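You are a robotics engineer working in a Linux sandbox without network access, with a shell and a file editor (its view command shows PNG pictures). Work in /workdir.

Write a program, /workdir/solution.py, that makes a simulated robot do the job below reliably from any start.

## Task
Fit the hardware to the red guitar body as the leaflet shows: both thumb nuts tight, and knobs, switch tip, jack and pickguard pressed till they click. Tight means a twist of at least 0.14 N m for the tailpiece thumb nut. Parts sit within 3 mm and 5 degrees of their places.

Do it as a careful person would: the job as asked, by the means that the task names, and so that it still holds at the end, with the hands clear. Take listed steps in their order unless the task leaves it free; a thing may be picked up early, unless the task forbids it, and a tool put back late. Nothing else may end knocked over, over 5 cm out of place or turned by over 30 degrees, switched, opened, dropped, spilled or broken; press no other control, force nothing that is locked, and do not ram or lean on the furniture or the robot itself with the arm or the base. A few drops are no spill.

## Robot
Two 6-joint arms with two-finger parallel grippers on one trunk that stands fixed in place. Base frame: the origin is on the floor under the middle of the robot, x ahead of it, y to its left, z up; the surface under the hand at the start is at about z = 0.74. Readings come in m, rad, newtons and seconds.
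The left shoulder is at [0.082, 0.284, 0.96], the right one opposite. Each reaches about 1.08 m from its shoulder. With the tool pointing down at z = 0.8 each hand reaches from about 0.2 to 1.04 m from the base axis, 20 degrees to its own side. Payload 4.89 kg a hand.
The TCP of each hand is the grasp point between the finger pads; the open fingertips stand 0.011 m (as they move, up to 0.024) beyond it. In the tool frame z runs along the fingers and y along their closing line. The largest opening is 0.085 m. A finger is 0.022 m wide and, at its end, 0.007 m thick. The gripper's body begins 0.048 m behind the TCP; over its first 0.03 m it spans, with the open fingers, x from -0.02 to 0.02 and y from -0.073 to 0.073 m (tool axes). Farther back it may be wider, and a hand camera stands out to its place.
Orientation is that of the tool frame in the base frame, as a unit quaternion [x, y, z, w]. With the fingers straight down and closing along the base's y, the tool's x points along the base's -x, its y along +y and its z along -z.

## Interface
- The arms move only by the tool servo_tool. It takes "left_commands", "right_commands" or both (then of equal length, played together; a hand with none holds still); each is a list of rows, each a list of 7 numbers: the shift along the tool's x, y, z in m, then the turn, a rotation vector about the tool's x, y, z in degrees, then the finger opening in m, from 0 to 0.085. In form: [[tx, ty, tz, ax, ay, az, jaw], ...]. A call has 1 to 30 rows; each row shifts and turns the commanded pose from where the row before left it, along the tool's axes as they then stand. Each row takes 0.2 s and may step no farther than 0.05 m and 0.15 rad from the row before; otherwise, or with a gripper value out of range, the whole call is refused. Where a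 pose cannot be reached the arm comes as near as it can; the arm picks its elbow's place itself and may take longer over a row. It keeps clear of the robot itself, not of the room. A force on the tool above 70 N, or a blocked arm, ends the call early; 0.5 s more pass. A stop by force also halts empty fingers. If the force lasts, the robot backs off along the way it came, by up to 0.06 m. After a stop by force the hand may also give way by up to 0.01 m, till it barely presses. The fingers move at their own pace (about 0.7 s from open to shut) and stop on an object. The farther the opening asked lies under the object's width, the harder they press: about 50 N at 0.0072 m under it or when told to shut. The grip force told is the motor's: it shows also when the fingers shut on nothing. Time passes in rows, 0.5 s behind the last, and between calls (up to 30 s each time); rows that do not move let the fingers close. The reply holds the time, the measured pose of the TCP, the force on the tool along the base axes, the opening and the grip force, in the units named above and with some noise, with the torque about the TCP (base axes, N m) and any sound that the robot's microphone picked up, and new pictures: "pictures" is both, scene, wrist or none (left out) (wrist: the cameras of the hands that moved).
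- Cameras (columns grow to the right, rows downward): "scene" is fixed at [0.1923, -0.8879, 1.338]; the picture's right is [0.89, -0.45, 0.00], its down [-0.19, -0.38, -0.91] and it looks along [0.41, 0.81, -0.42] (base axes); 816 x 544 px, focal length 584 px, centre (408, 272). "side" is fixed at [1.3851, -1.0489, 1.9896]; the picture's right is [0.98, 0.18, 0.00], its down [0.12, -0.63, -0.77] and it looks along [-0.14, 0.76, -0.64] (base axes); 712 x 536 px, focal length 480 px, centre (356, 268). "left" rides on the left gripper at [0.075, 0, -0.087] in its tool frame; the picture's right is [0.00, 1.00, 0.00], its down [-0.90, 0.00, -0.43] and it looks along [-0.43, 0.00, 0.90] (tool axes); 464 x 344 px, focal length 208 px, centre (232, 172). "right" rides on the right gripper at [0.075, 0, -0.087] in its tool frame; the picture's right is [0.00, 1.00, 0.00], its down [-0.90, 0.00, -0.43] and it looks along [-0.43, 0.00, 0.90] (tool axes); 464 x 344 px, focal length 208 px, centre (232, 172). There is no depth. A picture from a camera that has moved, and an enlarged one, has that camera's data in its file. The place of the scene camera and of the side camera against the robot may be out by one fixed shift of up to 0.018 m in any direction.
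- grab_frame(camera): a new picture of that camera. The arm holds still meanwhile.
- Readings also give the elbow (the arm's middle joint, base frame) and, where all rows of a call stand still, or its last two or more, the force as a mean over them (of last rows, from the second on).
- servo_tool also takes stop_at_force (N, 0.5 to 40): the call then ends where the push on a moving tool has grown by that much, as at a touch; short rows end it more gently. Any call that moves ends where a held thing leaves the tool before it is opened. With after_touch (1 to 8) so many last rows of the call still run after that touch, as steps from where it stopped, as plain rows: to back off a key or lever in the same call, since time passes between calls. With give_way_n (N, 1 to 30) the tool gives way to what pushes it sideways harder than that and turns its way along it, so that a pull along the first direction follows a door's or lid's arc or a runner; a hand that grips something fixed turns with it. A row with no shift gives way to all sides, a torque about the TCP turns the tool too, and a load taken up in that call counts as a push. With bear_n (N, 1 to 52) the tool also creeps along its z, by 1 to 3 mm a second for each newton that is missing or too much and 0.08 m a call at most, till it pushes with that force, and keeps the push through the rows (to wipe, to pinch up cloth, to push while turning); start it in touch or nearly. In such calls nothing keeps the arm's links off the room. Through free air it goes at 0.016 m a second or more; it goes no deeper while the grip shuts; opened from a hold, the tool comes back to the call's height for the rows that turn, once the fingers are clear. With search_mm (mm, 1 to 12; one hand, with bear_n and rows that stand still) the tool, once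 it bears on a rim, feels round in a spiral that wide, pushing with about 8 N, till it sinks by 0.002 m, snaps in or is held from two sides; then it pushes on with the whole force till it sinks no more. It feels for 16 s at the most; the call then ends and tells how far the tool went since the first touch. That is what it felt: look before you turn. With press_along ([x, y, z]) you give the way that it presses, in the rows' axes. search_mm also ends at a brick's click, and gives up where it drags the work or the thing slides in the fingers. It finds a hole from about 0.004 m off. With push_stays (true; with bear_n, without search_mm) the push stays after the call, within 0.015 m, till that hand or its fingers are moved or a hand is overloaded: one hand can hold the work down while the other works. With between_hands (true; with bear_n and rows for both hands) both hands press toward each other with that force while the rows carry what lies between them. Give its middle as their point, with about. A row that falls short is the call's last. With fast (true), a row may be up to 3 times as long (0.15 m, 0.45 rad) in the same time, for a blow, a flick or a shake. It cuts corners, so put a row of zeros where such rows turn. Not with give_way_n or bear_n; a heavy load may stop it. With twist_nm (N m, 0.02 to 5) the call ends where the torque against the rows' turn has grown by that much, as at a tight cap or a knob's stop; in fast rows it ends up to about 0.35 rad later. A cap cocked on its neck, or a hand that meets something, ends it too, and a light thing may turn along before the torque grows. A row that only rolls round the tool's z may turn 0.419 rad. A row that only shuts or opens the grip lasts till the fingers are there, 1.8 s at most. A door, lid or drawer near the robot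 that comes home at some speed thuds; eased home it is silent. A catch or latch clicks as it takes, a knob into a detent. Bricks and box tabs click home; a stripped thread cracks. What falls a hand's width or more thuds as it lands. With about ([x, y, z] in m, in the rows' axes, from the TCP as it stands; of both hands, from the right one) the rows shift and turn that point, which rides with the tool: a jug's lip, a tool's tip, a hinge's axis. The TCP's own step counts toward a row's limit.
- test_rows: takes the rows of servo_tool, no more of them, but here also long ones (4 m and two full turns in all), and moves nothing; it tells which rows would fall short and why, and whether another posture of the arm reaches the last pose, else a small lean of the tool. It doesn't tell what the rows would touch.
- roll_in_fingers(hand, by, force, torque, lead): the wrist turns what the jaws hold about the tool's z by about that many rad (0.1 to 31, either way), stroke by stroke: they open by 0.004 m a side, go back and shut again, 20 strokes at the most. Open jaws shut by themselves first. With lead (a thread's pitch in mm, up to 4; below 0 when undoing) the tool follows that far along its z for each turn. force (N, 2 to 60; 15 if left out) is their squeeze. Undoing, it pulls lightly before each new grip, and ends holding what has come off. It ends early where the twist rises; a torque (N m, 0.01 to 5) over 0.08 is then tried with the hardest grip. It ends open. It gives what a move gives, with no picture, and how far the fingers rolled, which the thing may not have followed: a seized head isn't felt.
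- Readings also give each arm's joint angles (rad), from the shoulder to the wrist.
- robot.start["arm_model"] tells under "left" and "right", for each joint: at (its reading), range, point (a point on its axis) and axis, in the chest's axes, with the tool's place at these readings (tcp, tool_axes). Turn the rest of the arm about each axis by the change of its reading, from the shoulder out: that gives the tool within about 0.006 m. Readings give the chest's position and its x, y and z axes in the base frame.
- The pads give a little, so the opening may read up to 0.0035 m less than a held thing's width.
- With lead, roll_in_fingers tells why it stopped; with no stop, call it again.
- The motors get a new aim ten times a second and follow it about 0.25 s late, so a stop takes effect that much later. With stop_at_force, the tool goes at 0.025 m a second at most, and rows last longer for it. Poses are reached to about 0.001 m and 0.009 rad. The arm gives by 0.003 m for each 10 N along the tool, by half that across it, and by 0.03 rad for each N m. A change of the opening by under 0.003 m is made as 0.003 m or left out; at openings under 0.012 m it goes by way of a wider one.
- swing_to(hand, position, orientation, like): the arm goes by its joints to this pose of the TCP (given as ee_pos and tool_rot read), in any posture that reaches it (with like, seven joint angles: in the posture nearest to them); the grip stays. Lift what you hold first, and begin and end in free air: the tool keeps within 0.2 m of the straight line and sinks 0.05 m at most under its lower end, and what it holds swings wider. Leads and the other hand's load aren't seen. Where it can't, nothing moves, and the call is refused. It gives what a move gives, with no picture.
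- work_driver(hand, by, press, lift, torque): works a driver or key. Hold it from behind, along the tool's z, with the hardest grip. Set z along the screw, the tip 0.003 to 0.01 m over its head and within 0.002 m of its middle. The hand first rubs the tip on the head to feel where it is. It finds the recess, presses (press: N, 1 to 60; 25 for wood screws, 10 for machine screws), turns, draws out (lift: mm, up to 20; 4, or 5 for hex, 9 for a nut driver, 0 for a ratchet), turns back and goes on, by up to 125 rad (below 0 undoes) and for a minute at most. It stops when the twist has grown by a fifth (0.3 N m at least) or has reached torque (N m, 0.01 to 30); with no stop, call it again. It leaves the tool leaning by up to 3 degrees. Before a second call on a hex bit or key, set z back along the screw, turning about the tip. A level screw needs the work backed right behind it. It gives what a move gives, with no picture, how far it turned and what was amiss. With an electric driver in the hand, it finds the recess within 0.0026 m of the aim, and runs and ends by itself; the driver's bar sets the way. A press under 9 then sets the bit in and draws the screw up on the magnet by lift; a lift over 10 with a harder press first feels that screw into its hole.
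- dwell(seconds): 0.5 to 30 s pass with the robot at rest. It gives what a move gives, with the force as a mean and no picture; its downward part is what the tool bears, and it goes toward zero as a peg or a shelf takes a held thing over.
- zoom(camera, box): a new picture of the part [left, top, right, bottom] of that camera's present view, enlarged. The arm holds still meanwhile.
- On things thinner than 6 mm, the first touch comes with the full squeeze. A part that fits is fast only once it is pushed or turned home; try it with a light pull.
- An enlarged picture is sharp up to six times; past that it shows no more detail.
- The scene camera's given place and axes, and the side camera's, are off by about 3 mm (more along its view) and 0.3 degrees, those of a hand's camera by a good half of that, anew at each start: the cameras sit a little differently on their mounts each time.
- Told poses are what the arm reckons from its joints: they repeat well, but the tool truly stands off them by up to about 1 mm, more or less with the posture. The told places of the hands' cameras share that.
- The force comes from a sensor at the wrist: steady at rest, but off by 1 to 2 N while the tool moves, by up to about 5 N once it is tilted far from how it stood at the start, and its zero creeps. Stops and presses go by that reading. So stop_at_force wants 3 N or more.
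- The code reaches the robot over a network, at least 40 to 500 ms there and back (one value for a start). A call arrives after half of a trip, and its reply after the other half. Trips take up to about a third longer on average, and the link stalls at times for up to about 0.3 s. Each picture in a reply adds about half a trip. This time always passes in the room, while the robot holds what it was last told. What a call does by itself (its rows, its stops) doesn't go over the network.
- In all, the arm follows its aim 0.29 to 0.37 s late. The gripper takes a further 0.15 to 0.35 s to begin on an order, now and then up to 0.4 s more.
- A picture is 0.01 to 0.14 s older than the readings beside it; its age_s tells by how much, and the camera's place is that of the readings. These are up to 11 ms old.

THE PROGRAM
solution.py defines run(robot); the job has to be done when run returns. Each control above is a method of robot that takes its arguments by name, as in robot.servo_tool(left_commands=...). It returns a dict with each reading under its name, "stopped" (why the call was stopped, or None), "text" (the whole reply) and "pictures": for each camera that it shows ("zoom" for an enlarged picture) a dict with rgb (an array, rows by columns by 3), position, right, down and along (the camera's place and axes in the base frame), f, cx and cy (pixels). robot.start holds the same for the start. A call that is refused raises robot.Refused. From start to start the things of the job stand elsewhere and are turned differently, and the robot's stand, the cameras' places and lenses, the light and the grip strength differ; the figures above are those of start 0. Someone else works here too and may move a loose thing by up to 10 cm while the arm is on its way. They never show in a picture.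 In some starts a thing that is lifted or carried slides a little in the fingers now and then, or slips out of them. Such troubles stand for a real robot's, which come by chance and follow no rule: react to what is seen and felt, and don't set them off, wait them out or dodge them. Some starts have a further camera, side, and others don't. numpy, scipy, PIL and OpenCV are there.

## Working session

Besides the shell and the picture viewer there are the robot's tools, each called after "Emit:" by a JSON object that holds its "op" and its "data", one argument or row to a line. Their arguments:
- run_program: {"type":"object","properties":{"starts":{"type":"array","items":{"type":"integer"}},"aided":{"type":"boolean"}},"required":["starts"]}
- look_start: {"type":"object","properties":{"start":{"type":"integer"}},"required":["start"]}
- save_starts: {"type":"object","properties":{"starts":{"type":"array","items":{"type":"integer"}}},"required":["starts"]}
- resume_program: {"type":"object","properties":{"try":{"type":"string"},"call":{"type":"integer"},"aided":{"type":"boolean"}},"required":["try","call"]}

Start 0 reads:
clock: 0.0
left_ee_pos: [0.6316, 0.3746, 1.0644]
left_tool_rot: [0.002, 1.0, 0.0, 0.0]
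left_force: [0.0, 0.0, 0.0]
left_torque: [0.0, 0.0, 0.0]
left_opening: 0.0853
left_grasp_force: 0.1
left_joint angles: [-0.157, 0.171, 0.0, 1.587, 1.756, 1.571, -0.159]
left_elbow: [0.1331, 0.424, 1.3791]
right_ee_pos: [0.5405, -0.1488, 1.1025]
right_tool_rot: [0.001, 1.0, 0.0, 0.0]
right_force: [0.0, 0.0, 0.0]
right_torque: [0.0, 0.0, 0.0]
right_opening: 0.0853
right_grasp_force: 0.1
right_joint angles: [0.269, 0.106, 0.0, 1.562, 1.669, 1.571, 0.271]
right_elbow: [0.1008, -0.401, 1.383]
chest position: [-0.0002, 0.0001, 0.96]
chest axes: [[1.0, -0.0004, 0.0], [0.0004, 1.0, 0.0], [0.0, 0.0, 1.0]]
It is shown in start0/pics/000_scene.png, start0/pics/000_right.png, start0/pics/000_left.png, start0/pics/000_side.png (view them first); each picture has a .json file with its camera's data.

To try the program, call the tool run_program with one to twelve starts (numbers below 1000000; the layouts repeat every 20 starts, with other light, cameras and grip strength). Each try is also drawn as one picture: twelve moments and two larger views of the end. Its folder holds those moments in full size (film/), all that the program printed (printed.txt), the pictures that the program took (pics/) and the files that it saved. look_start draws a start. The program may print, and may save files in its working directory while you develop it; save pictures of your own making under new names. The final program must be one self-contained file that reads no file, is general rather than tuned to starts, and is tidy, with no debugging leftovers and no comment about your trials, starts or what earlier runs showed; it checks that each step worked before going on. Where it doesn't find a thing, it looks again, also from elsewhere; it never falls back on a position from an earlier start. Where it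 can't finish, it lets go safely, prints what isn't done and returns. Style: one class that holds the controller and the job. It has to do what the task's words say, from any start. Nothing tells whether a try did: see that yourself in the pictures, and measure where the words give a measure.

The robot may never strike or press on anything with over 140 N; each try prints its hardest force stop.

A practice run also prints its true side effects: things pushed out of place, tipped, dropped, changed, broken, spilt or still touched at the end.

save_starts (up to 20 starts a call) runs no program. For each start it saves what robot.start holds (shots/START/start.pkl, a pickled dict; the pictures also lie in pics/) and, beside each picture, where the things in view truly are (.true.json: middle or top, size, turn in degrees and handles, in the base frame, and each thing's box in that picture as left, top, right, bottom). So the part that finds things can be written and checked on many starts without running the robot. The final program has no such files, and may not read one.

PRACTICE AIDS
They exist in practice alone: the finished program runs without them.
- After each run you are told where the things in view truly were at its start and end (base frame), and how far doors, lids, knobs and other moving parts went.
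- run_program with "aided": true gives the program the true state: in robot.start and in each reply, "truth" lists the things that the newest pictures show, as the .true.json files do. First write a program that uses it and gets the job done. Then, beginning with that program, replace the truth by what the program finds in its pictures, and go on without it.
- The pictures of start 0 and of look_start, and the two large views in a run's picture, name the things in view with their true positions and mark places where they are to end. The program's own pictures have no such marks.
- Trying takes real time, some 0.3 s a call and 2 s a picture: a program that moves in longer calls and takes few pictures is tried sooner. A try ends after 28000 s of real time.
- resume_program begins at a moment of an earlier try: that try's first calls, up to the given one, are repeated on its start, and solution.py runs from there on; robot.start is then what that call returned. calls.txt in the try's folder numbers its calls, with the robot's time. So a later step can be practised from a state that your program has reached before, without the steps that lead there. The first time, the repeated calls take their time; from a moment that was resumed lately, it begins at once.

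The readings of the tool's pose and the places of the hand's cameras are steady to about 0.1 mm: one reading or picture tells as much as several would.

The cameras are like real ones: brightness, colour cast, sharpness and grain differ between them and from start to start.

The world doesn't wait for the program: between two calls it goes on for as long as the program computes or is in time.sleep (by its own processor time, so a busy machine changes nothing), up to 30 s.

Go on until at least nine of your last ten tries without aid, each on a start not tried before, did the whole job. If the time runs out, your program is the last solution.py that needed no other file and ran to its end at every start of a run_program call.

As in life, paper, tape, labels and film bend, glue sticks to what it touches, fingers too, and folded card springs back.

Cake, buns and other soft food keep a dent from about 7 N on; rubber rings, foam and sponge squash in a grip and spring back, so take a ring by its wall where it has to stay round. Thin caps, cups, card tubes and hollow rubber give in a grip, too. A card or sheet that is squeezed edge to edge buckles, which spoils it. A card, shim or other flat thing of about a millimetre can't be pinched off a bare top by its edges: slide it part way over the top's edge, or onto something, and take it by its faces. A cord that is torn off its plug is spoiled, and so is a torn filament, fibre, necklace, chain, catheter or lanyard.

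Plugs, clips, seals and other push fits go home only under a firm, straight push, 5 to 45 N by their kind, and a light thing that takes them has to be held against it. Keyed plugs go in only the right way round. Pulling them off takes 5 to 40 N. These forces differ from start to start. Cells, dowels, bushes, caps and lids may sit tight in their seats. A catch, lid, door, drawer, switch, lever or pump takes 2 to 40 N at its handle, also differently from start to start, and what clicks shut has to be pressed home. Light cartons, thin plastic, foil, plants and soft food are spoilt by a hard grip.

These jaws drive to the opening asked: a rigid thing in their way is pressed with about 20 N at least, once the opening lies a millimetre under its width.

```bash
cd /workdir; ls -laR . | head -60; cat start0/pics/*.json; nproc; free -g; python3 -V
```

```text
.:
total 16
drwxr-xr-x  4 agent agent 4096 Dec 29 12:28 .
drwxr-xr-x 22 root  root  4096 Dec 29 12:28 ..
drwxr-xr-x  2 agent agent 4096 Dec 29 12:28 pics
drwxr-xr-x  3 agent agent 4096 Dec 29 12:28 start0

./pics:
total 8
drwxr-xr-x 2 agent agent 4096 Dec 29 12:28 .
drwxr-xr-x 4 agent agent 4096 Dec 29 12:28 ..

./start0:
total 12
drwxr-xr-x 3 agent agent 4096 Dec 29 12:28 .
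drwxr-xr-x 4 agent agent 4096 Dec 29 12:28 ..
drwxr-xr-x 2 agent agent 4096 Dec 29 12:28 pics

./start0/pics:
total 1804
drwxr-xr-x 2 agent agent   4096 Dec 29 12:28 .
drwxr-xr-x 3 agent agent   4096 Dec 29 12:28 ..
-rw-r--r-- 1 agent agent    196 Jan  1  1970 000_left.json
-rw-r--r-- 1 agent agent 227288 Jan  1  1970 000_left.png
-rw-r--r-- 1 agent agent    198 Jan  1  1970 000_right.json
-rw-r--r-- 1 agent agent 263760 Jan  1  1970 000_right.png
-rw-r--r-- 1 agent agent    195 Jan  1  1970 000_scene.json
-rw-r--r-- 1 agent agent 723652 Jan  1  1970 000_scene.png
-rw-r--r-- 1 agent agent    194 Jan  1  1970 000_side.json
-rw-r--r-- 1 agent agent 600677 Jan  1  1970 000_side.png
{"position": [0.5573, 0.3743, 1.1522], "right": [0.0028, 1.0, 0.0004], "down": [0.9031, -0.0028, 0.4294], "along": [0.4294, -0.0008, -0.9031], "f": 207.7, "cx": 232.0, "cy": 172.0, "age_s": 0.019}{"position": [0.4643, -0.1493, 1.1898], "right": [0.0025, 1.0, -0.0001], "down": [0.9026, -0.0022, 0.4304], "along": [0.4304, -0.0011, -0.9026], "f": 207.7, "cx": 232.0, "cy": 172.0, "age_s": 0.032}{"position": [0.1923, -0.8879, 1.338], "right": [0.8912, -0.4536, 0.0], "down": [-0.191, -0.3752, -0.907], "along": [0.4114, 0.8084, -0.421], "f": 584.0, "cx": 408.0, "cy": 272.0, "age_s": 0.047}{"position": [1.3851, -1.0489, 1.9896], "right": [0.983, 0.1835, 0.0], "down": [0.1169, -0.626, -0.771], "along": [-0.1415, 0.7579, -0.6368], "f": 480.2, "cx": 356.0, "cy": 268.0, "age_s": 0.02}2
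               total        used        free      shared  buff/cache   available
Mem:               3           0           3           0           0           3
Swap:              0           0           0
Python 3.13.15
```

View /workdir/start0/pics/000_scene.png

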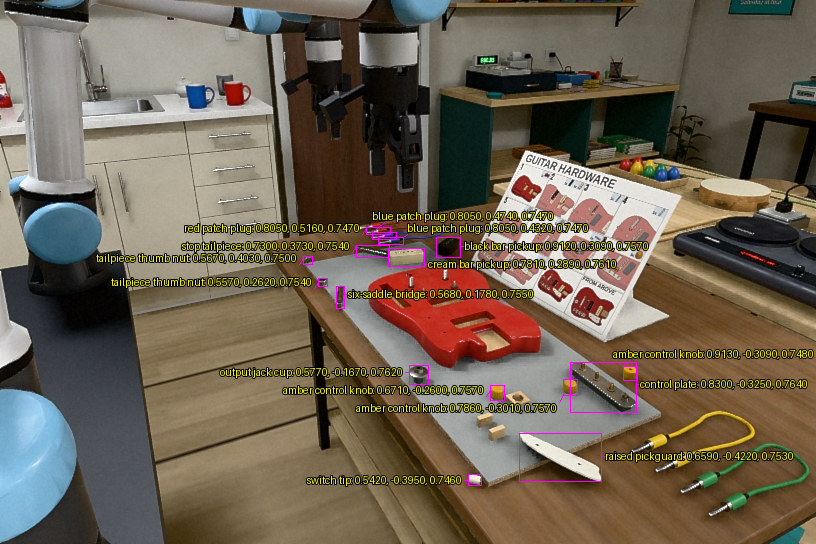

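View /workdir/start0/pics/000_right.png

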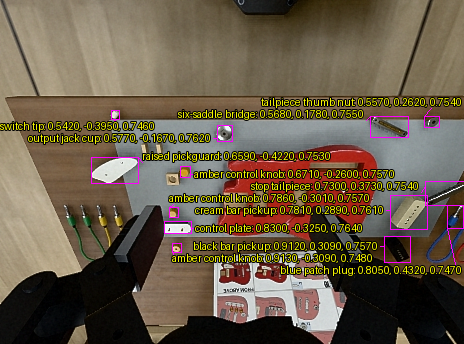

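View /workdir/start0/pics/000_left.png

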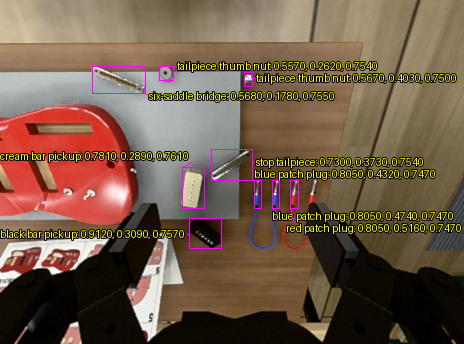

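View /workdir/start0/pics/000_side.png

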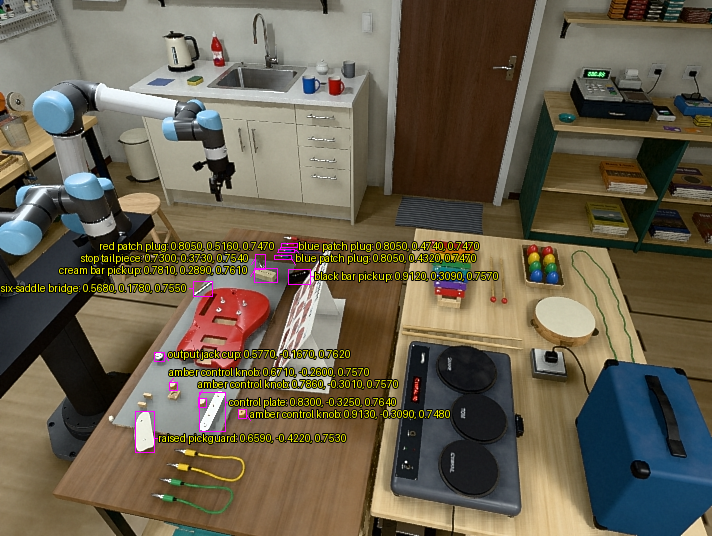

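Emit:
{"op": "save_starts", "data": {
  "starts": [0,1,2,3,4,5,6,7,8,9,10,11,12,13,14,15,16,17,18,19]
}}

```text
shots/0: start.pkl, pics/000_scene.true.json, pics/000_right.true.json, pics/000_left.true.json, pics/000_side.true.json
shots/1: start.pkl, pics/000_scene.true.json, pics/000_right.true.json, pics/000_left.true.json, pics/000_side.true.json
shots/2: start.pkl, pics/000_scene.true.json, pics/000_right.true.json, pics/000_left.true.json, pics/000_side.true.json
shots/3: start.pkl, pics/000_scene.true.json, pics/000_right.true.json, pics/000_left.true.json, pics/000_side.true.json
shots/4: start.pkl, pics/000_scene.true.json, pics/000_right.true.json, pics/000_left.true.json, pics/000_side.true.json
shots/5: start.pkl, pics/000_scene.true.json, pics/000_right.true.json, pics/000_left.true.json, pics/000_side.true.json
shots/6: start.pkl, pics/000_scene.true.json, pics/000_right.true.json, pics/000_left.true.json, pics/000_side.true.json
shots/7: start.pkl, pics/000_scene.true.json, pics/000_right.true.json, pics/000_left.true.json, pics/000_side.true.json
shots/8: start.pkl, pics/000_scene.true.json, pics/000_right.true.json, pics/000_left.true.json, pics/000_side.true.json
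shots/9: start.pkl, pics/000_scene.true.json, pics/000_right.true.json, pics/000_left.true.json, pics/000_side.true.json
shots/10: start.pkl, pics/000_scene.true.json, pics/000_right.true.json, pics/000_left.true.json, pics/000_side.true.json
shots/11: start.pkl, pics/000_scene.true.json, pics/000_right.true.json, pics/000_left.true.json, pics/000_side.true.json
shots/12: start.pkl, pics/000_scene.true.json, pics/000_right.true.json, pics/000_left.true.json, pics/000_side.true.json
shots/13: start.pkl, pics/000_scene.true.json, pics/000_right.true.json, pics/000_left.true.json, pics/000_side.true.json
shots/14: start.pkl, pics/000_scene.true.json, pics/000_right.true.json, pics/000_left.true.json, pics/000_side.true.json
shots/15: start.pkl, pics/000_scene.true.json, pics/000_right.true.json, pics/000_left.true.json, pics/000_side.true.json
shots/16: start.pkl, pics/000_scene.true.json, pics/000_right.true.json, pics/000_left.true.json, pics/000_side.true.json
shots/17: start.pkl, pics/000_scene.true.json, pics/000_right.true.json, pics/000_left.true.json, pics/000_side.true.json
shots/18: start.pkl, pics/000_scene.true.json, pics/000_right.true.json, pics/000_left.true.json, pics/000_side.true.json
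shots/19: start.pkl, pics/000_scene.true.json, pics/000_right.true.json, pics/000_left.true.json, pics/000_side.true.json
```

```bash
cd /workdir; ls -R shots | head -40; pip list 2>/dev/null
```

```text
shots:
0
1
10
11
12
13
14
15
16
17
18
19
2
3
4
5
6
7
8
9

shots/0:
pics
start.pkl

shots/0/pics:
000_left.json
000_left.png
000_left.true.json
000_right.json
000_right.png
000_right.true.json
000_scene.json
000_scene.png
000_scene.true.json
000_side.json
000_side.png
000_side.true.json
```

```bash
cd /workdir; cat shots/0/pics/000_side.true.json; echo; cat shots/0/pics/000_scene.true.json; echo; python3 -c "
import pickle
s=pickle.load(open('shots/0/start.pkl','rb'))
for k,v in s.items():
    if k=='pictures':
        for c,p in v.items(): print(c,{a:(b if a!='rgb' else b.shape) for a,b in p.items()})
    else: print(k,':',v)
import numpy, scipy, cv2, PIL
print(numpy.__version__, scipy.__version__, cv2.__version__, PIL.__version__)
"; python3 -c "import matplotlib" ; python3 -c "import sklearn"; python3 -c "import mujoco"; python3 -c "import torch"
```

```text
{"time_s": 0.0, "things": [{"name": "cream bar pickup", "centre": [0.781, 0.289, 0.761], "size": [0.034, 0.084, 0.025], "yaw": 77.0, "tilt": 0, "foot_top_z": [0.749, 0.774], "box": [254, 268, 277, 282]}, {"name": "black bar pickup", "centre": [0.912, 0.309, 0.757], "size": [0.034, 0.084, 0.025], "yaw": 129.0, "tilt": 7, "foot_top_z": [0.74, 0.775], "box": [288, 269, 310, 284]}, {"name": "six-saddle bridge", "centre": [0.568, 0.178, 0.755], "size": [0.013, 0.087, 0.013], "yaw": 157.0, "tilt": 0, "foot_top_z": [0.749, 0.762], "box": [193, 281, 212, 296]}, {"name": "stop tailpiece", "centre": [0.73, 0.373, 0.754], "size": [0.018, 0.1, 0.011], "yaw": -145.0, "tilt": 0, "foot_top_z": [0.749, 0.76], "box": [255, 254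, 265, 269]}, {"name": "control plate", "centre": [0.83, -0.325, 0.764], "size": [0.132, 0.029, 0.031], "yaw": -90.0, "tilt": 0, "foot_top_z": [0.749, 0.78], "box": [199, 392, 225, 431]}, {"name": "amber control knob", "centre": [0.913, -0.309, 0.748], "size": [0.022, 0.022, 0.016], "yaw": -95.0, "tilt": 180, "foot_top_z": [0.74, 0.756], "box": [238, 409, 246, 418]}, {"name": "amber control knob", "centre": [0.786, -0.301, 0.757], "size": [0.022, 0.022, 0.016], "yaw": 148.0, "tilt": 0, "foot_top_z": [0.749, 0.765], "box": [198, 398, 206, 407]}, {"name": "amber control knob", "centre": [0.671, -0.26, 0.757], "size": [0.022, 0.022, 0.016], "yaw": 97.0, "tilt": 0, "foot_top_z": [0.749, 0.765], "box": [169, 382, 177, 390]}, {"name": "tailpiece thumb nut", "centre": [0.557, 0.262, 0.754], "size": [0.021, 0.021, 0.011], "yaw": -99.0, "tilt": 0, "foot_top_z": [0.749, 0.76]}, {"name": "tailpiece thumb nut", "centre": [0.567, 0.403, 0.75], "size": [0.021, 0.021, 0.011], "yaw": -175.0, "tilt": 90, "foot_top_z": [0.736, 0.763]}, {"name": "switch tip", "centre": [0.542, -0.395, 0.746], "size": [0.012, 0.012, 0.016], "yaw": 133.0, "tilt": 90, "foot_top_z": [0.74, 0.752]}, {"name": "output jack cup", "centre": [0.577, -0.167, 0.762], "size": [0.032, 0.032, 0.027], "yaw": 95.0, "tilt": 0, "foot_top_z": [0.749, 0.776], "box": [154, 352, 164, 361]}, {"name": "raised pickguard", "centre": [0.659, -0.422, 0.753], "size": [0.121, 0.049, 0.017], "yaw": -55.0, "tilt": 22, "foot_top_z": [0.727, 0.778], "box": [135, 411, 154, 452]}, {"name": "blue patch plug", "centre": [0.805, 0.432, 0.747], "size": [0.014, 0.014, 0.07], "yaw": -90.0, "tilt": 90, "foot_top_z": [0.74, 0.754], "box": [274, 255, 291, 259]}, {"name": "blue patch plug", "centre": [0.805, 0.474, 0.747], "size": [0.014, 0.014, 0.07],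 "yaw": -90.0, "tilt": 90, "foot_top_z": [0.74, 0.754], "box": [278, 249, 294, 252]}, {"name": "red patch plug", "centre": [0.805, 0.516, 0.747], "size": [0.014, 0.014, 0.07], "yaw": -90.0, "tilt": 90, "foot_top_z": [0.74, 0.754], "box": [281, 243, 297, 247]}]}
{"time_s": 0.0, "things": [{"name": "cream bar pickup", "centre": [0.781, 0.289, 0.761], "size": [0.034, 0.084, 0.025], "yaw": 77.0, "tilt": 0, "foot_top_z": [0.749, 0.774], "box": [388, 248, 424, 266]}, {"name": "black bar pickup", "centre": [0.912, 0.309, 0.757], "size": [0.034, 0.084, 0.025], "yaw": 129.0, "tilt": 7, "foot_top_z": [0.74, 0.775], "box": [436, 237, 460, 257]}, {"name": "six-saddle bridge", "centre": [0.568, 0.178, 0.755], "size": [0.013, 0.087, 0.013], "yaw": 157.0, "tilt": 0, "foot_top_z": [0.749, 0.762], "box": [336, 286, 344, 308]}, {"name": "stop tailpiece", "centre": [0.73, 0.373, 0.754], "size": [0.018, 0.1, 0.011], "yaw": -145.0, "tilt": 0, "foot_top_z": [0.749, 0.76], "box": [356, 245, 389, 257]}, {"name": "control plate", "centre": [0.83, -0.325, 0.764], "size": [0.132, 0.029, 0.031], "yaw": -90.0, "tilt": 0, "foot_top_z": [0.749, 0.78], "box": [570, 362, 636, 412]}, {"name": "amber control knob", "centre": [0.913, -0.309, 0.748], "size": [0.022, 0.022, 0.016], "yaw": -95.0, "tilt": 180, "foot_top_z": [0.74, 0.756], "box": [623, 366, 637, 380]}, {"name": "amber control knob", "centre": [0.786, -0.301, 0.757], "size": [0.022, 0.022, 0.016], "yaw": 148.0, "tilt": 0, "foot_top_z": [0.749, 0.765], "box": [563, 379, 577, 395]}, {"name": "amber control knob", "centre": [0.671, -0.26, 0.757], "size": [0.022, 0.022, 0.016], "yaw": 97.0, "tilt": 0, "foot_top_z": [0.749, 0.765], "box": [490, 385, 504, 400]}, {"name": "tailpiece thumb nut", "centre": [0.557, 0.262, 0.754], "size": [0.021, 0.021, 0.011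], "yaw": -99.0, "tilt": 0, "foot_top_z": [0.749, 0.76], "box": [318, 278, 327, 286]}, {"name": "tailpiece thumb nut", "centre": [0.567, 0.403, 0.75], "size": [0.021, 0.021, 0.011], "yaw": -175.0, "tilt": 90, "foot_top_z": [0.736, 0.763], "box": [303, 256, 312, 264]}, {"name": "switch tip", "centre": [0.542, -0.395, 0.746], "size": [0.012, 0.012, 0.016], "yaw": 133.0, "tilt": 90, "foot_top_z": [0.74, 0.752], "box": [468, 474, 481, 485]}, {"name": "output jack cup", "centre": [0.577, -0.167, 0.762], "size": [0.032, 0.032, 0.027], "yaw": 95.0, "tilt": 0, "foot_top_z": [0.749, 0.776], "box": [409, 365, 428, 384]}, {"name": "raised pickguard", "centre": [0.659, -0.422, 0.753], "size": [0.121, 0.049, 0.017], "yaw": -55.0, "tilt": 22, "foot_top_z": [0.727, 0.778], "box": [519, 433, 601, 481]}, {"name": "blue patch plug", "centre": [0.805, 0.432, 0.747], "size": [0.014, 0.014, 0.07], "yaw": -90.0, "tilt": 90, "foot_top_z": [0.74, 0.754], "box": [378, 237, 403, 244]}, {"name": "blue patch plug", "centre": [0.805, 0.474, 0.747], "size": [0.014, 0.014, 0.07], "yaw": -90.0, "tilt": 90, "foot_top_z": [0.74, 0.754], "box": [372, 232, 396, 239]}, {"name": "red patch plug", "centre": [0.805, 0.516, 0.747], "size": [0.014, 0.014, 0.07], "yaw": -90.0, "tilt": 90, "foot_top_z": [0.74, 0.754], "box": [366, 227, 390, 234]}]}
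stopped : None
text : clock: 0.0
left_ee_pos: [0.6316, 0.3746, 1.0644]
left_tool_rot: [0.002, 1.0, 0.0, 0.0]
left_force: [0.0, 0.0, 0.0]
left_torque: [0.0, 0.0, 0.0]
left_opening: 0.0853
left_grasp_force: 0.1
left_joint angles: [-0.157, 0.171, 0.0, 1.587, 1.756, 1.571, -0.159]
left_elbow: [0.1331, 0.424, 1.3791]
right_ee_pos: [0.5405, -0.1488, 1.1025]
right_tool_rot: [0.001, 1.0, 0.0, 0.0]
right_force: [0.0, 0.0, 0.0]
right_torque: [0.0, 0.0, 0.0]
right_opening: 0.0853
right_grasp_force: 0.1
right_joint angles: [0.269, 0.106, 0.0, 1.562, 1.669, 1.571, 0.271]
right_elbow: [0.1008, -0.401, 1.383]
chest position: [-0.0002, 0.0001, 0.96]
chest axes: [[1.0, -0.0004, 0.0], [0.0004, 1.0, 0.0], [0.0, 0.0, 1.0]]
clock : 0.0
left_ee_pos : [0.6316, 0.3746, 1.0644]
left_tool_rot : [0.002, 1.0, 0.0, 0.0]
left_force : [0.0, 0.0, 0.0]
left_torque : [0.0, 0.0, 0.0]
left_opening : 0.0853
left_grasp_force : 0.1
left_joint angles : [-0.157, 0.171, 0.0, 1.587, 1.756, 1.571, -0.159]
left_elbow : [0.1331, 0.424, 1.3791]
right_ee_pos : [0.5405, -0.1488, 1.1025]
right_tool_rot : [0.001, 1.0, 0.0, 0.0]
right_force : [0.0, 0.0, 0.0]
right_torque : [0.0, 0.0, 0.0]
right_opening : 0.0853
right_grasp_force : 0.1
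right_joint angles : [0.269, 0.106, 0.0, 1.562, 1.669, 1.571, 0.271]
right_elbow : [0.1008, -0.401, 1.383]
chest position : [-0.0002, 0.0001, 0.96]
chest axes : [[1.0, -0.0004, 0.0], [0.0004, 1.0, 0.0], [0.0, 0.0, 1.0]]
scene {'position': array([ 0.1923, -0.8879,  1.338 ]), 'right': array([ 0.8912, -0.4536,  0.    ]), 'down': array([-0.191 , -0.3752, -0.907 ]), 'along': array([ 0.4114,  0.8084, -0.421 ]), 'f': 584.0, 'cx': 408.0, 'cy': 272.0, 'age_s': 0.047, 'rgb': (544, 816, 3)}
right {'position': array([ 0.4643, -0.1493,  1.1898]), 'right': array([ 2.5e-03,  1.0e+00, -1.0e-04]), 'down': array([ 0.9026, -0.0022,  0.4304]), 'along': array([ 0.4304, -0.0011, -0.9026]), 'f': 207.7, 'cx': 232.0, 'cy': 172.0, 'age_s': 0.032, 'rgb': (344, 464, 3)}
left {'position': array([0.5573, 0.3743, 1.1522]), 'right': array([2.8e-03, 1.0e+00, 4.0e-04]), 'down': array([ 0.9031, -0.0028,  0.4294]), 'along': array([ 4.294e-01, -8.000e-04, -9.031e-01]), 'f': 207.7, 'cx': 232.0, 'cy': 172.0, 'age_s': 0.019, 'rgb': (344, 464, 3)}
side {'position': array([ 1.3851, -1.0489,  1.9896]), 'right': array([0.983 , 0.1835, 0.    ]), 'down': array([ 0.1169, -0.626 , -0.771 ]), 'along': array([-0.1415,  0.7579, -0.6368]), 'f': 480.2, 'cx': 356.0, 'cy': 268.0, 'age_s': 0.02, 'rgb': (536, 712, 3)}
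arm_model : {'left': {'at': [-0.15708, 0.17069, 0.0, 1.58563, 1.75563, 1.5708, -0.15935], 'range': [[-2.96706, 2.96706], [-1.65806, 1.95477], [0.0, 0.0], [0.03491, 2.86234], [-1.15192, 4.76475], [-2.96706, 2.96706], [-3.05433, 3.05433]], 'point': [[0.06, 0.42, 0.0], [0.0816, 0.2837, 0.0], [0.0816, 0.2837, 0.0], [0.1324, 0.4244, 0.4188], [0.5129, 0.4847, 0.3465], [0.5328, 0.3592, 0.3465], [0.6315, 0.3749, 0.2464]], 'axis': [[0.0, 0.0, -1.0], [-0.1565, 0.9877, 0.0], [0.0, 0.0, 0.0], [-0.1565, 0.9877, 0.0], [0.1565, -0.9877, 0.0], [0.9877, 0.1565, -0.0008], [0.0008, 0.0, 1.0]], 'slides': [False, False, False, False, False, False, False], 'tcp': [0.6314, 0.3749, 0.1044], 'tool_axes': [[-1.0, 0.0022, 0.0008], [0.0022, 1.0, 0.0], [-0.0008, 0.0, -1.0]]}, 'right': {'at': [0.26913, 0.10612, 0.0, 1.56207, 1.66853, 1.57132, 0.2707], 'range': [[-2.96706, 2.96706], [-1.65806, 1.95477], [0.0, 0.0], [0.03491, 2.86234], [-1.15192, 4.76475], [-2.96706, 2.96706], [-3.05433, 3.05433]], 'point': [[0.06, -0.42, 0.0], [0.0233, -0.287, 0.0], [0.0233, -0.287, 0.0], [0.1016, -0.4013, 0.4226], [0.4776, -0.2975, 0.3844], [0.4439, -0.1751, 0.3844], [0.5403, -0.1486, 0.2845]], 'axis': [[0.0, 0.0, 1.0], [-0.2659, 0.964, 0.0], [0.0, 0.0, 0.0], [-0.2659, 0.964, 0.0], [0.2659, -0.964, 0.0], [-0.964, -0.2659, -0.0002], [0.0004, -0.0005, -1.0]], 'slides': [False, False, False, False, False, False, False], 'tcp': [0.5404, -0.1486, 0.1424], 'tool_axes': [[-1.0, 0.0016, -0.0004], [0.0016, 1.0, -0.0005], [0.0004, -0.0005, -1.0]]}}
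2.3.5 1.16.1 4.12.0 12.3.0Traceback (most recent call last):
  File "<string>", line 1, in <module>
    import matplotlib
ModuleNotFoundError: No module named 'matplotlib'
Traceback (most recent call last):
  File "<string>", line 1, in <module>
    import sklearn
ModuleNotFoundError: No module named 'sklearn'
Traceback (most recent call last):
  File "<string>", line 1, in <module>
    import torch
ModuleNotFoundError: No module named 'torch'
```

```bash
cd /workdir; mkdir -p dev view; cat > dev/truth.py <<'E'
import json,glob,sys
def things(s):
    out=[]
    for f in sorted(glob.glob(f'/workdir/shots/{s}/pics/*.true.json')):
        for t in json.load(open(f))['things']:
            if not any(t['name']==u['name'] and t['centre']==u['centre'] for u in out): out.append(t)
    return out
if __name__=='__main__':
    for s in sys.argv[1:]:
        print('==',s)
        for t in sorted(things(s),key=lambda t:t['name']):
            if 'patch' in t['name']: continue
            print('  %-22s'%t['name'],t['centre'],t['size'],t['yaw'],t['tilt'],{k:v for k,v in t.items() if k not in('name','centre','size','yaw','tilt','box','foot_top_z')} or '')
E
python3 dev/truth.py 1 2 3 4 5; python3 - <<'E'
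from PIL import Image
import glob
ims=[Image.open(f'/workdir/shots/{s}/pics/000_scene.png') for s in range(1,7)]
print([i.size for i in ims])
W=Image.new('RGB',(816*2,544*3))
for i,m in enumerate(ims): W.paste(m,((i%2)*816,(i//2)*544))
W.save('/workdir/view/a.png')
E
```

```text
== 1
  amber control knob     [0.767, -0.296, 0.757] [0.022, 0.022, 0.016] -40.0 0 
  amber control knob     [0.963, -0.266, 0.748] [0.022, 0.022, 0.016] -92.0 0 
  amber control knob     [0.87, -0.421, 0.748] [0.022, 0.022, 0.016] 171.0 0 
  black bar pickup       [0.924, 0.267, 0.752] [0.034, 0.084, 0.025] 90.0 0 
  control plate          [0.83, -0.325, 0.764] [0.132, 0.029, 0.031] -90.0 0 
  cream bar pickup       [0.772, 0.317, 0.761] [0.034, 0.084, 0.025] -165.0 0 
  output jack cup        [0.721, -0.31, 0.762] [0.032, 0.032, 0.027] 6.0 0 
  raised pickguard       [0.619, -0.417, 0.753] [0.121, 0.049, 0.017] 48.0 19 
  six-saddle bridge      [0.549, -0.007, 0.754] [0.013, 0.087, 0.013] -153.0 19 
  stop tailpiece         [0.571, 0.372, 0.754] [0.018, 0.1, 0.011] -79.0 0 
  switch tip             [0.584, -0.145, 0.755] [0.012, 0.012, 0.016] 92.0 90 
  tailpiece thumb nut    [0.547, 0.128, 0.75] [0.021, 0.021, 0.011] 13.0 33 
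  tailpiece thumb nut    [0.575, 0.319, 0.754] [0.021, 0.021, 0.011] 119.0 0 
== 2
  amber control knob     [0.841, -0.269, 0.757] [0.022, 0.022, 0.016] 123.0 0 
  amber control knob     [0.76, -0.325, 0.757] [0.022, 0.022, 0.016] -90.0 0 
  amber control knob     [0.722, -0.404, 0.757] [0.022, 0.022, 0.016] -62.0 0 
  black bar pickup       [0.791, 0.365, 0.761] [0.034, 0.084, 0.025] -176.0 0 
  control plate          [0.97, -0.298, 0.755] [0.132, 0.029, 0.031] 129.0 0 
  cream bar pickup       [0.862, 0.246, 0.761] [0.034, 0.084, 0.025] 11.0 0 
  guitar work board      [0.715, -0.01, 0.752] [0.8, 0.32, 0.025] -90.0 0 
  output jack cup        [0.672, -0.261, 0.762] [0.032, 0.032, 0.027] 158.0 0 
  raised pickguard       [0.573, -0.35, 0.757] [0.121, 0.049, 0.017] -45.0 32 
  six-saddle bridge      [0.675, 0.268, 0.755] [0.013, 0.087, 0.013] -177.0 0 
  stop tailpiece         [0.558, 0.295, 0.754] [0.018, 0.1, 0.011] 119.0 0 
  switch tip             [0.792, -0.334, 0.755] [0.012, 0.012, 0.016] 127.0 90 
  tailpiece thumb nut    [0.542, 0.162, 0.75] [0.021, 0.021, 0.011] 95.0 90 
  tailpiece thumb nut    [0.643, 0.259, 0.754] [0.021, 0.021, 0.011] -84.0 0 
== 3
  amber control knob     [0.81, -0.265, 0.757] [0.022, 0.022, 0.016] -90.0 0 
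  amber control knob     [0.841, -0.332, 0.757] [0.022, 0.022, 0.016] 92.0 0 
  amber control knob     [0.774, -0.421, 0.752] [0.022, 0.022, 0.016] 7.0 28 
  black bar pickup       [0.822, 0.363, 0.761] [0.034, 0.084, 0.025] -23.0 0 
  control plate          [0.935, -0.294, 0.763] [0.132, 0.029, 0.031] 178.0 8 
  cream bar pickup       [1.013, 0.284, 0.752] [0.034, 0.084, 0.025] -59.0 0 
  guitar work board      [0.765, -0.01, 0.752] [0.8, 0.32, 0.025] -90.0 0 
  half-size guitar body  [0.784, -0.005, 0.779] [0.369, 0.255, 0.061] -90.0 0 
  output jack cup        [0.613, -0.143, 0.762] [0.032, 0.032, 0.027] -90.0 0 
  raised pickguard       [0.608, -0.357, 0.753] [0.121, 0.049, 0.017] -59.0 34 
  six-saddle bridge      [0.694, 0.259, 0.755] [0.013, 0.087, 0.013] -76.0 0 
  stop tailpiece         [0.625, 0.16, 0.754] [0.018, 0.1, 0.011] 1.0 0 
  switch tip             [0.951, -0.357, 0.746] [0.012, 0.012, 0.016] -90.0 90 
  tailpiece thumb nut    [0.64, 0.343, 0.754] [0.021, 0.021, 0.011] -77.0 0 
  tailpiece thumb nut    [0.595, 0.388, 0.75] [0.021, 0.021, 0.011] 88.0 90 
== 4
  amber control knob     [0.959, -0.273, 0.748] [0.022, 0.022, 0.016] 177.0 0 
  amber control knob     [0.771, -0.272, 0.757] [0.022, 0.022, 0.016] 79.0 0 
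  amber control knob     [0.667, -0.423, 0.748] [0.022, 0.022, 0.016] 84.0 0 
  black bar pickup       [0.884, 0.333, 0.76] [0.034, 0.084, 0.025] -76.0 11 
  control plate          [0.83, -0.325, 0.764] [0.132, 0.029, 0.031] -90.0 0 
  cream bar pickup       [0.895, 0.198, 0.752] [0.034, 0.084, 0.025] -4.0 0 
  guitar work board      [0.715, -0.01, 0.752] [0.8, 0.32, 0.025] -90.0 0 
  half-size guitar body  [0.734, -0.005, 0.779] [0.369, 0.255, 0.061] -90.0 0 
  output jack cup        [0.709, -0.254, 0.762] [0.032, 0.032, 0.027] 25.0 0 
  raised pickguard       [0.552, -0.405, 0.749] [0.121, 0.049, 0.017] -46.0 12 
  six-saddle bridge      [0.75, 0.355, 0.755] [0.013, 0.087, 0.013] 118.0 0 
  stop tailpiece         [0.55, 0.348, 0.753] [0.018, 0.1, 0.011] -40.0 13 
  switch tip             [0.882, -0.399, 0.746] [0.012, 0.012, 0.016] 92.0 90 
  tailpiece thumb nut    [0.591, 0.282, 0.754] [0.021, 0.021, 0.011] -89.0 0 
  tailpiece thumb nut    [0.684, 0.355, 0.754] [0.021, 0.021, 0.011] 83.0 0 
== 5
  amber control knob     [0.86, -0.265, 0.757] [0.022, 0.022, 0.016] -90.0 0 
  amber control knob     [0.86, -0.325, 0.757] [0.022, 0.022, 0.016] -90.0 0 
  amber control knob     [0.788, -0.236, 0.757] [0.022, 0.022, 0.016] -167.0 0 
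  black bar pickup       [0.936, 0.365, 0.761] [0.034, 0.084, 0.025] -176.0 0 
  control plate          [0.955, -0.275, 0.764] [0.132, 0.029, 0.031] -135.0 0 
  cream bar pickup       [0.939, 0.239, 0.761] [0.034, 0.084, 0.025] -57.0 0 
  output jack cup        [0.96, -0.369, 0.762] [0.032, 0.032, 0.027] 136.0 0 
  raised pickguard       [0.686, -0.34, 0.759] [0.121, 0.049, 0.017] -165.0 3 
  six-saddle bridge      [0.659, 0.37, 0.755] [0.013, 0.087, 0.013] -60.0 0 
  stop tailpiece         [0.803, 0.235, 0.754] [0.018, 0.1, 0.011] 118.0 0 
  switch tip             [0.706, -0.238, 0.755] [0.012, 0.012, 0.016] 28.0 90 
  tailpiece thumb nut    [0.714, 0.239, 0.754] [0.021, 0.021, 0.011] 81.0 0 
  tailpiece thumb nut    [0.642, 0.278, 0.75] [0.021, 0.021, 0.011] 94.0 90 
[(816, 544), (816, 544), (816, 544), (816, 544), (816, 544), (816, 544)]
```

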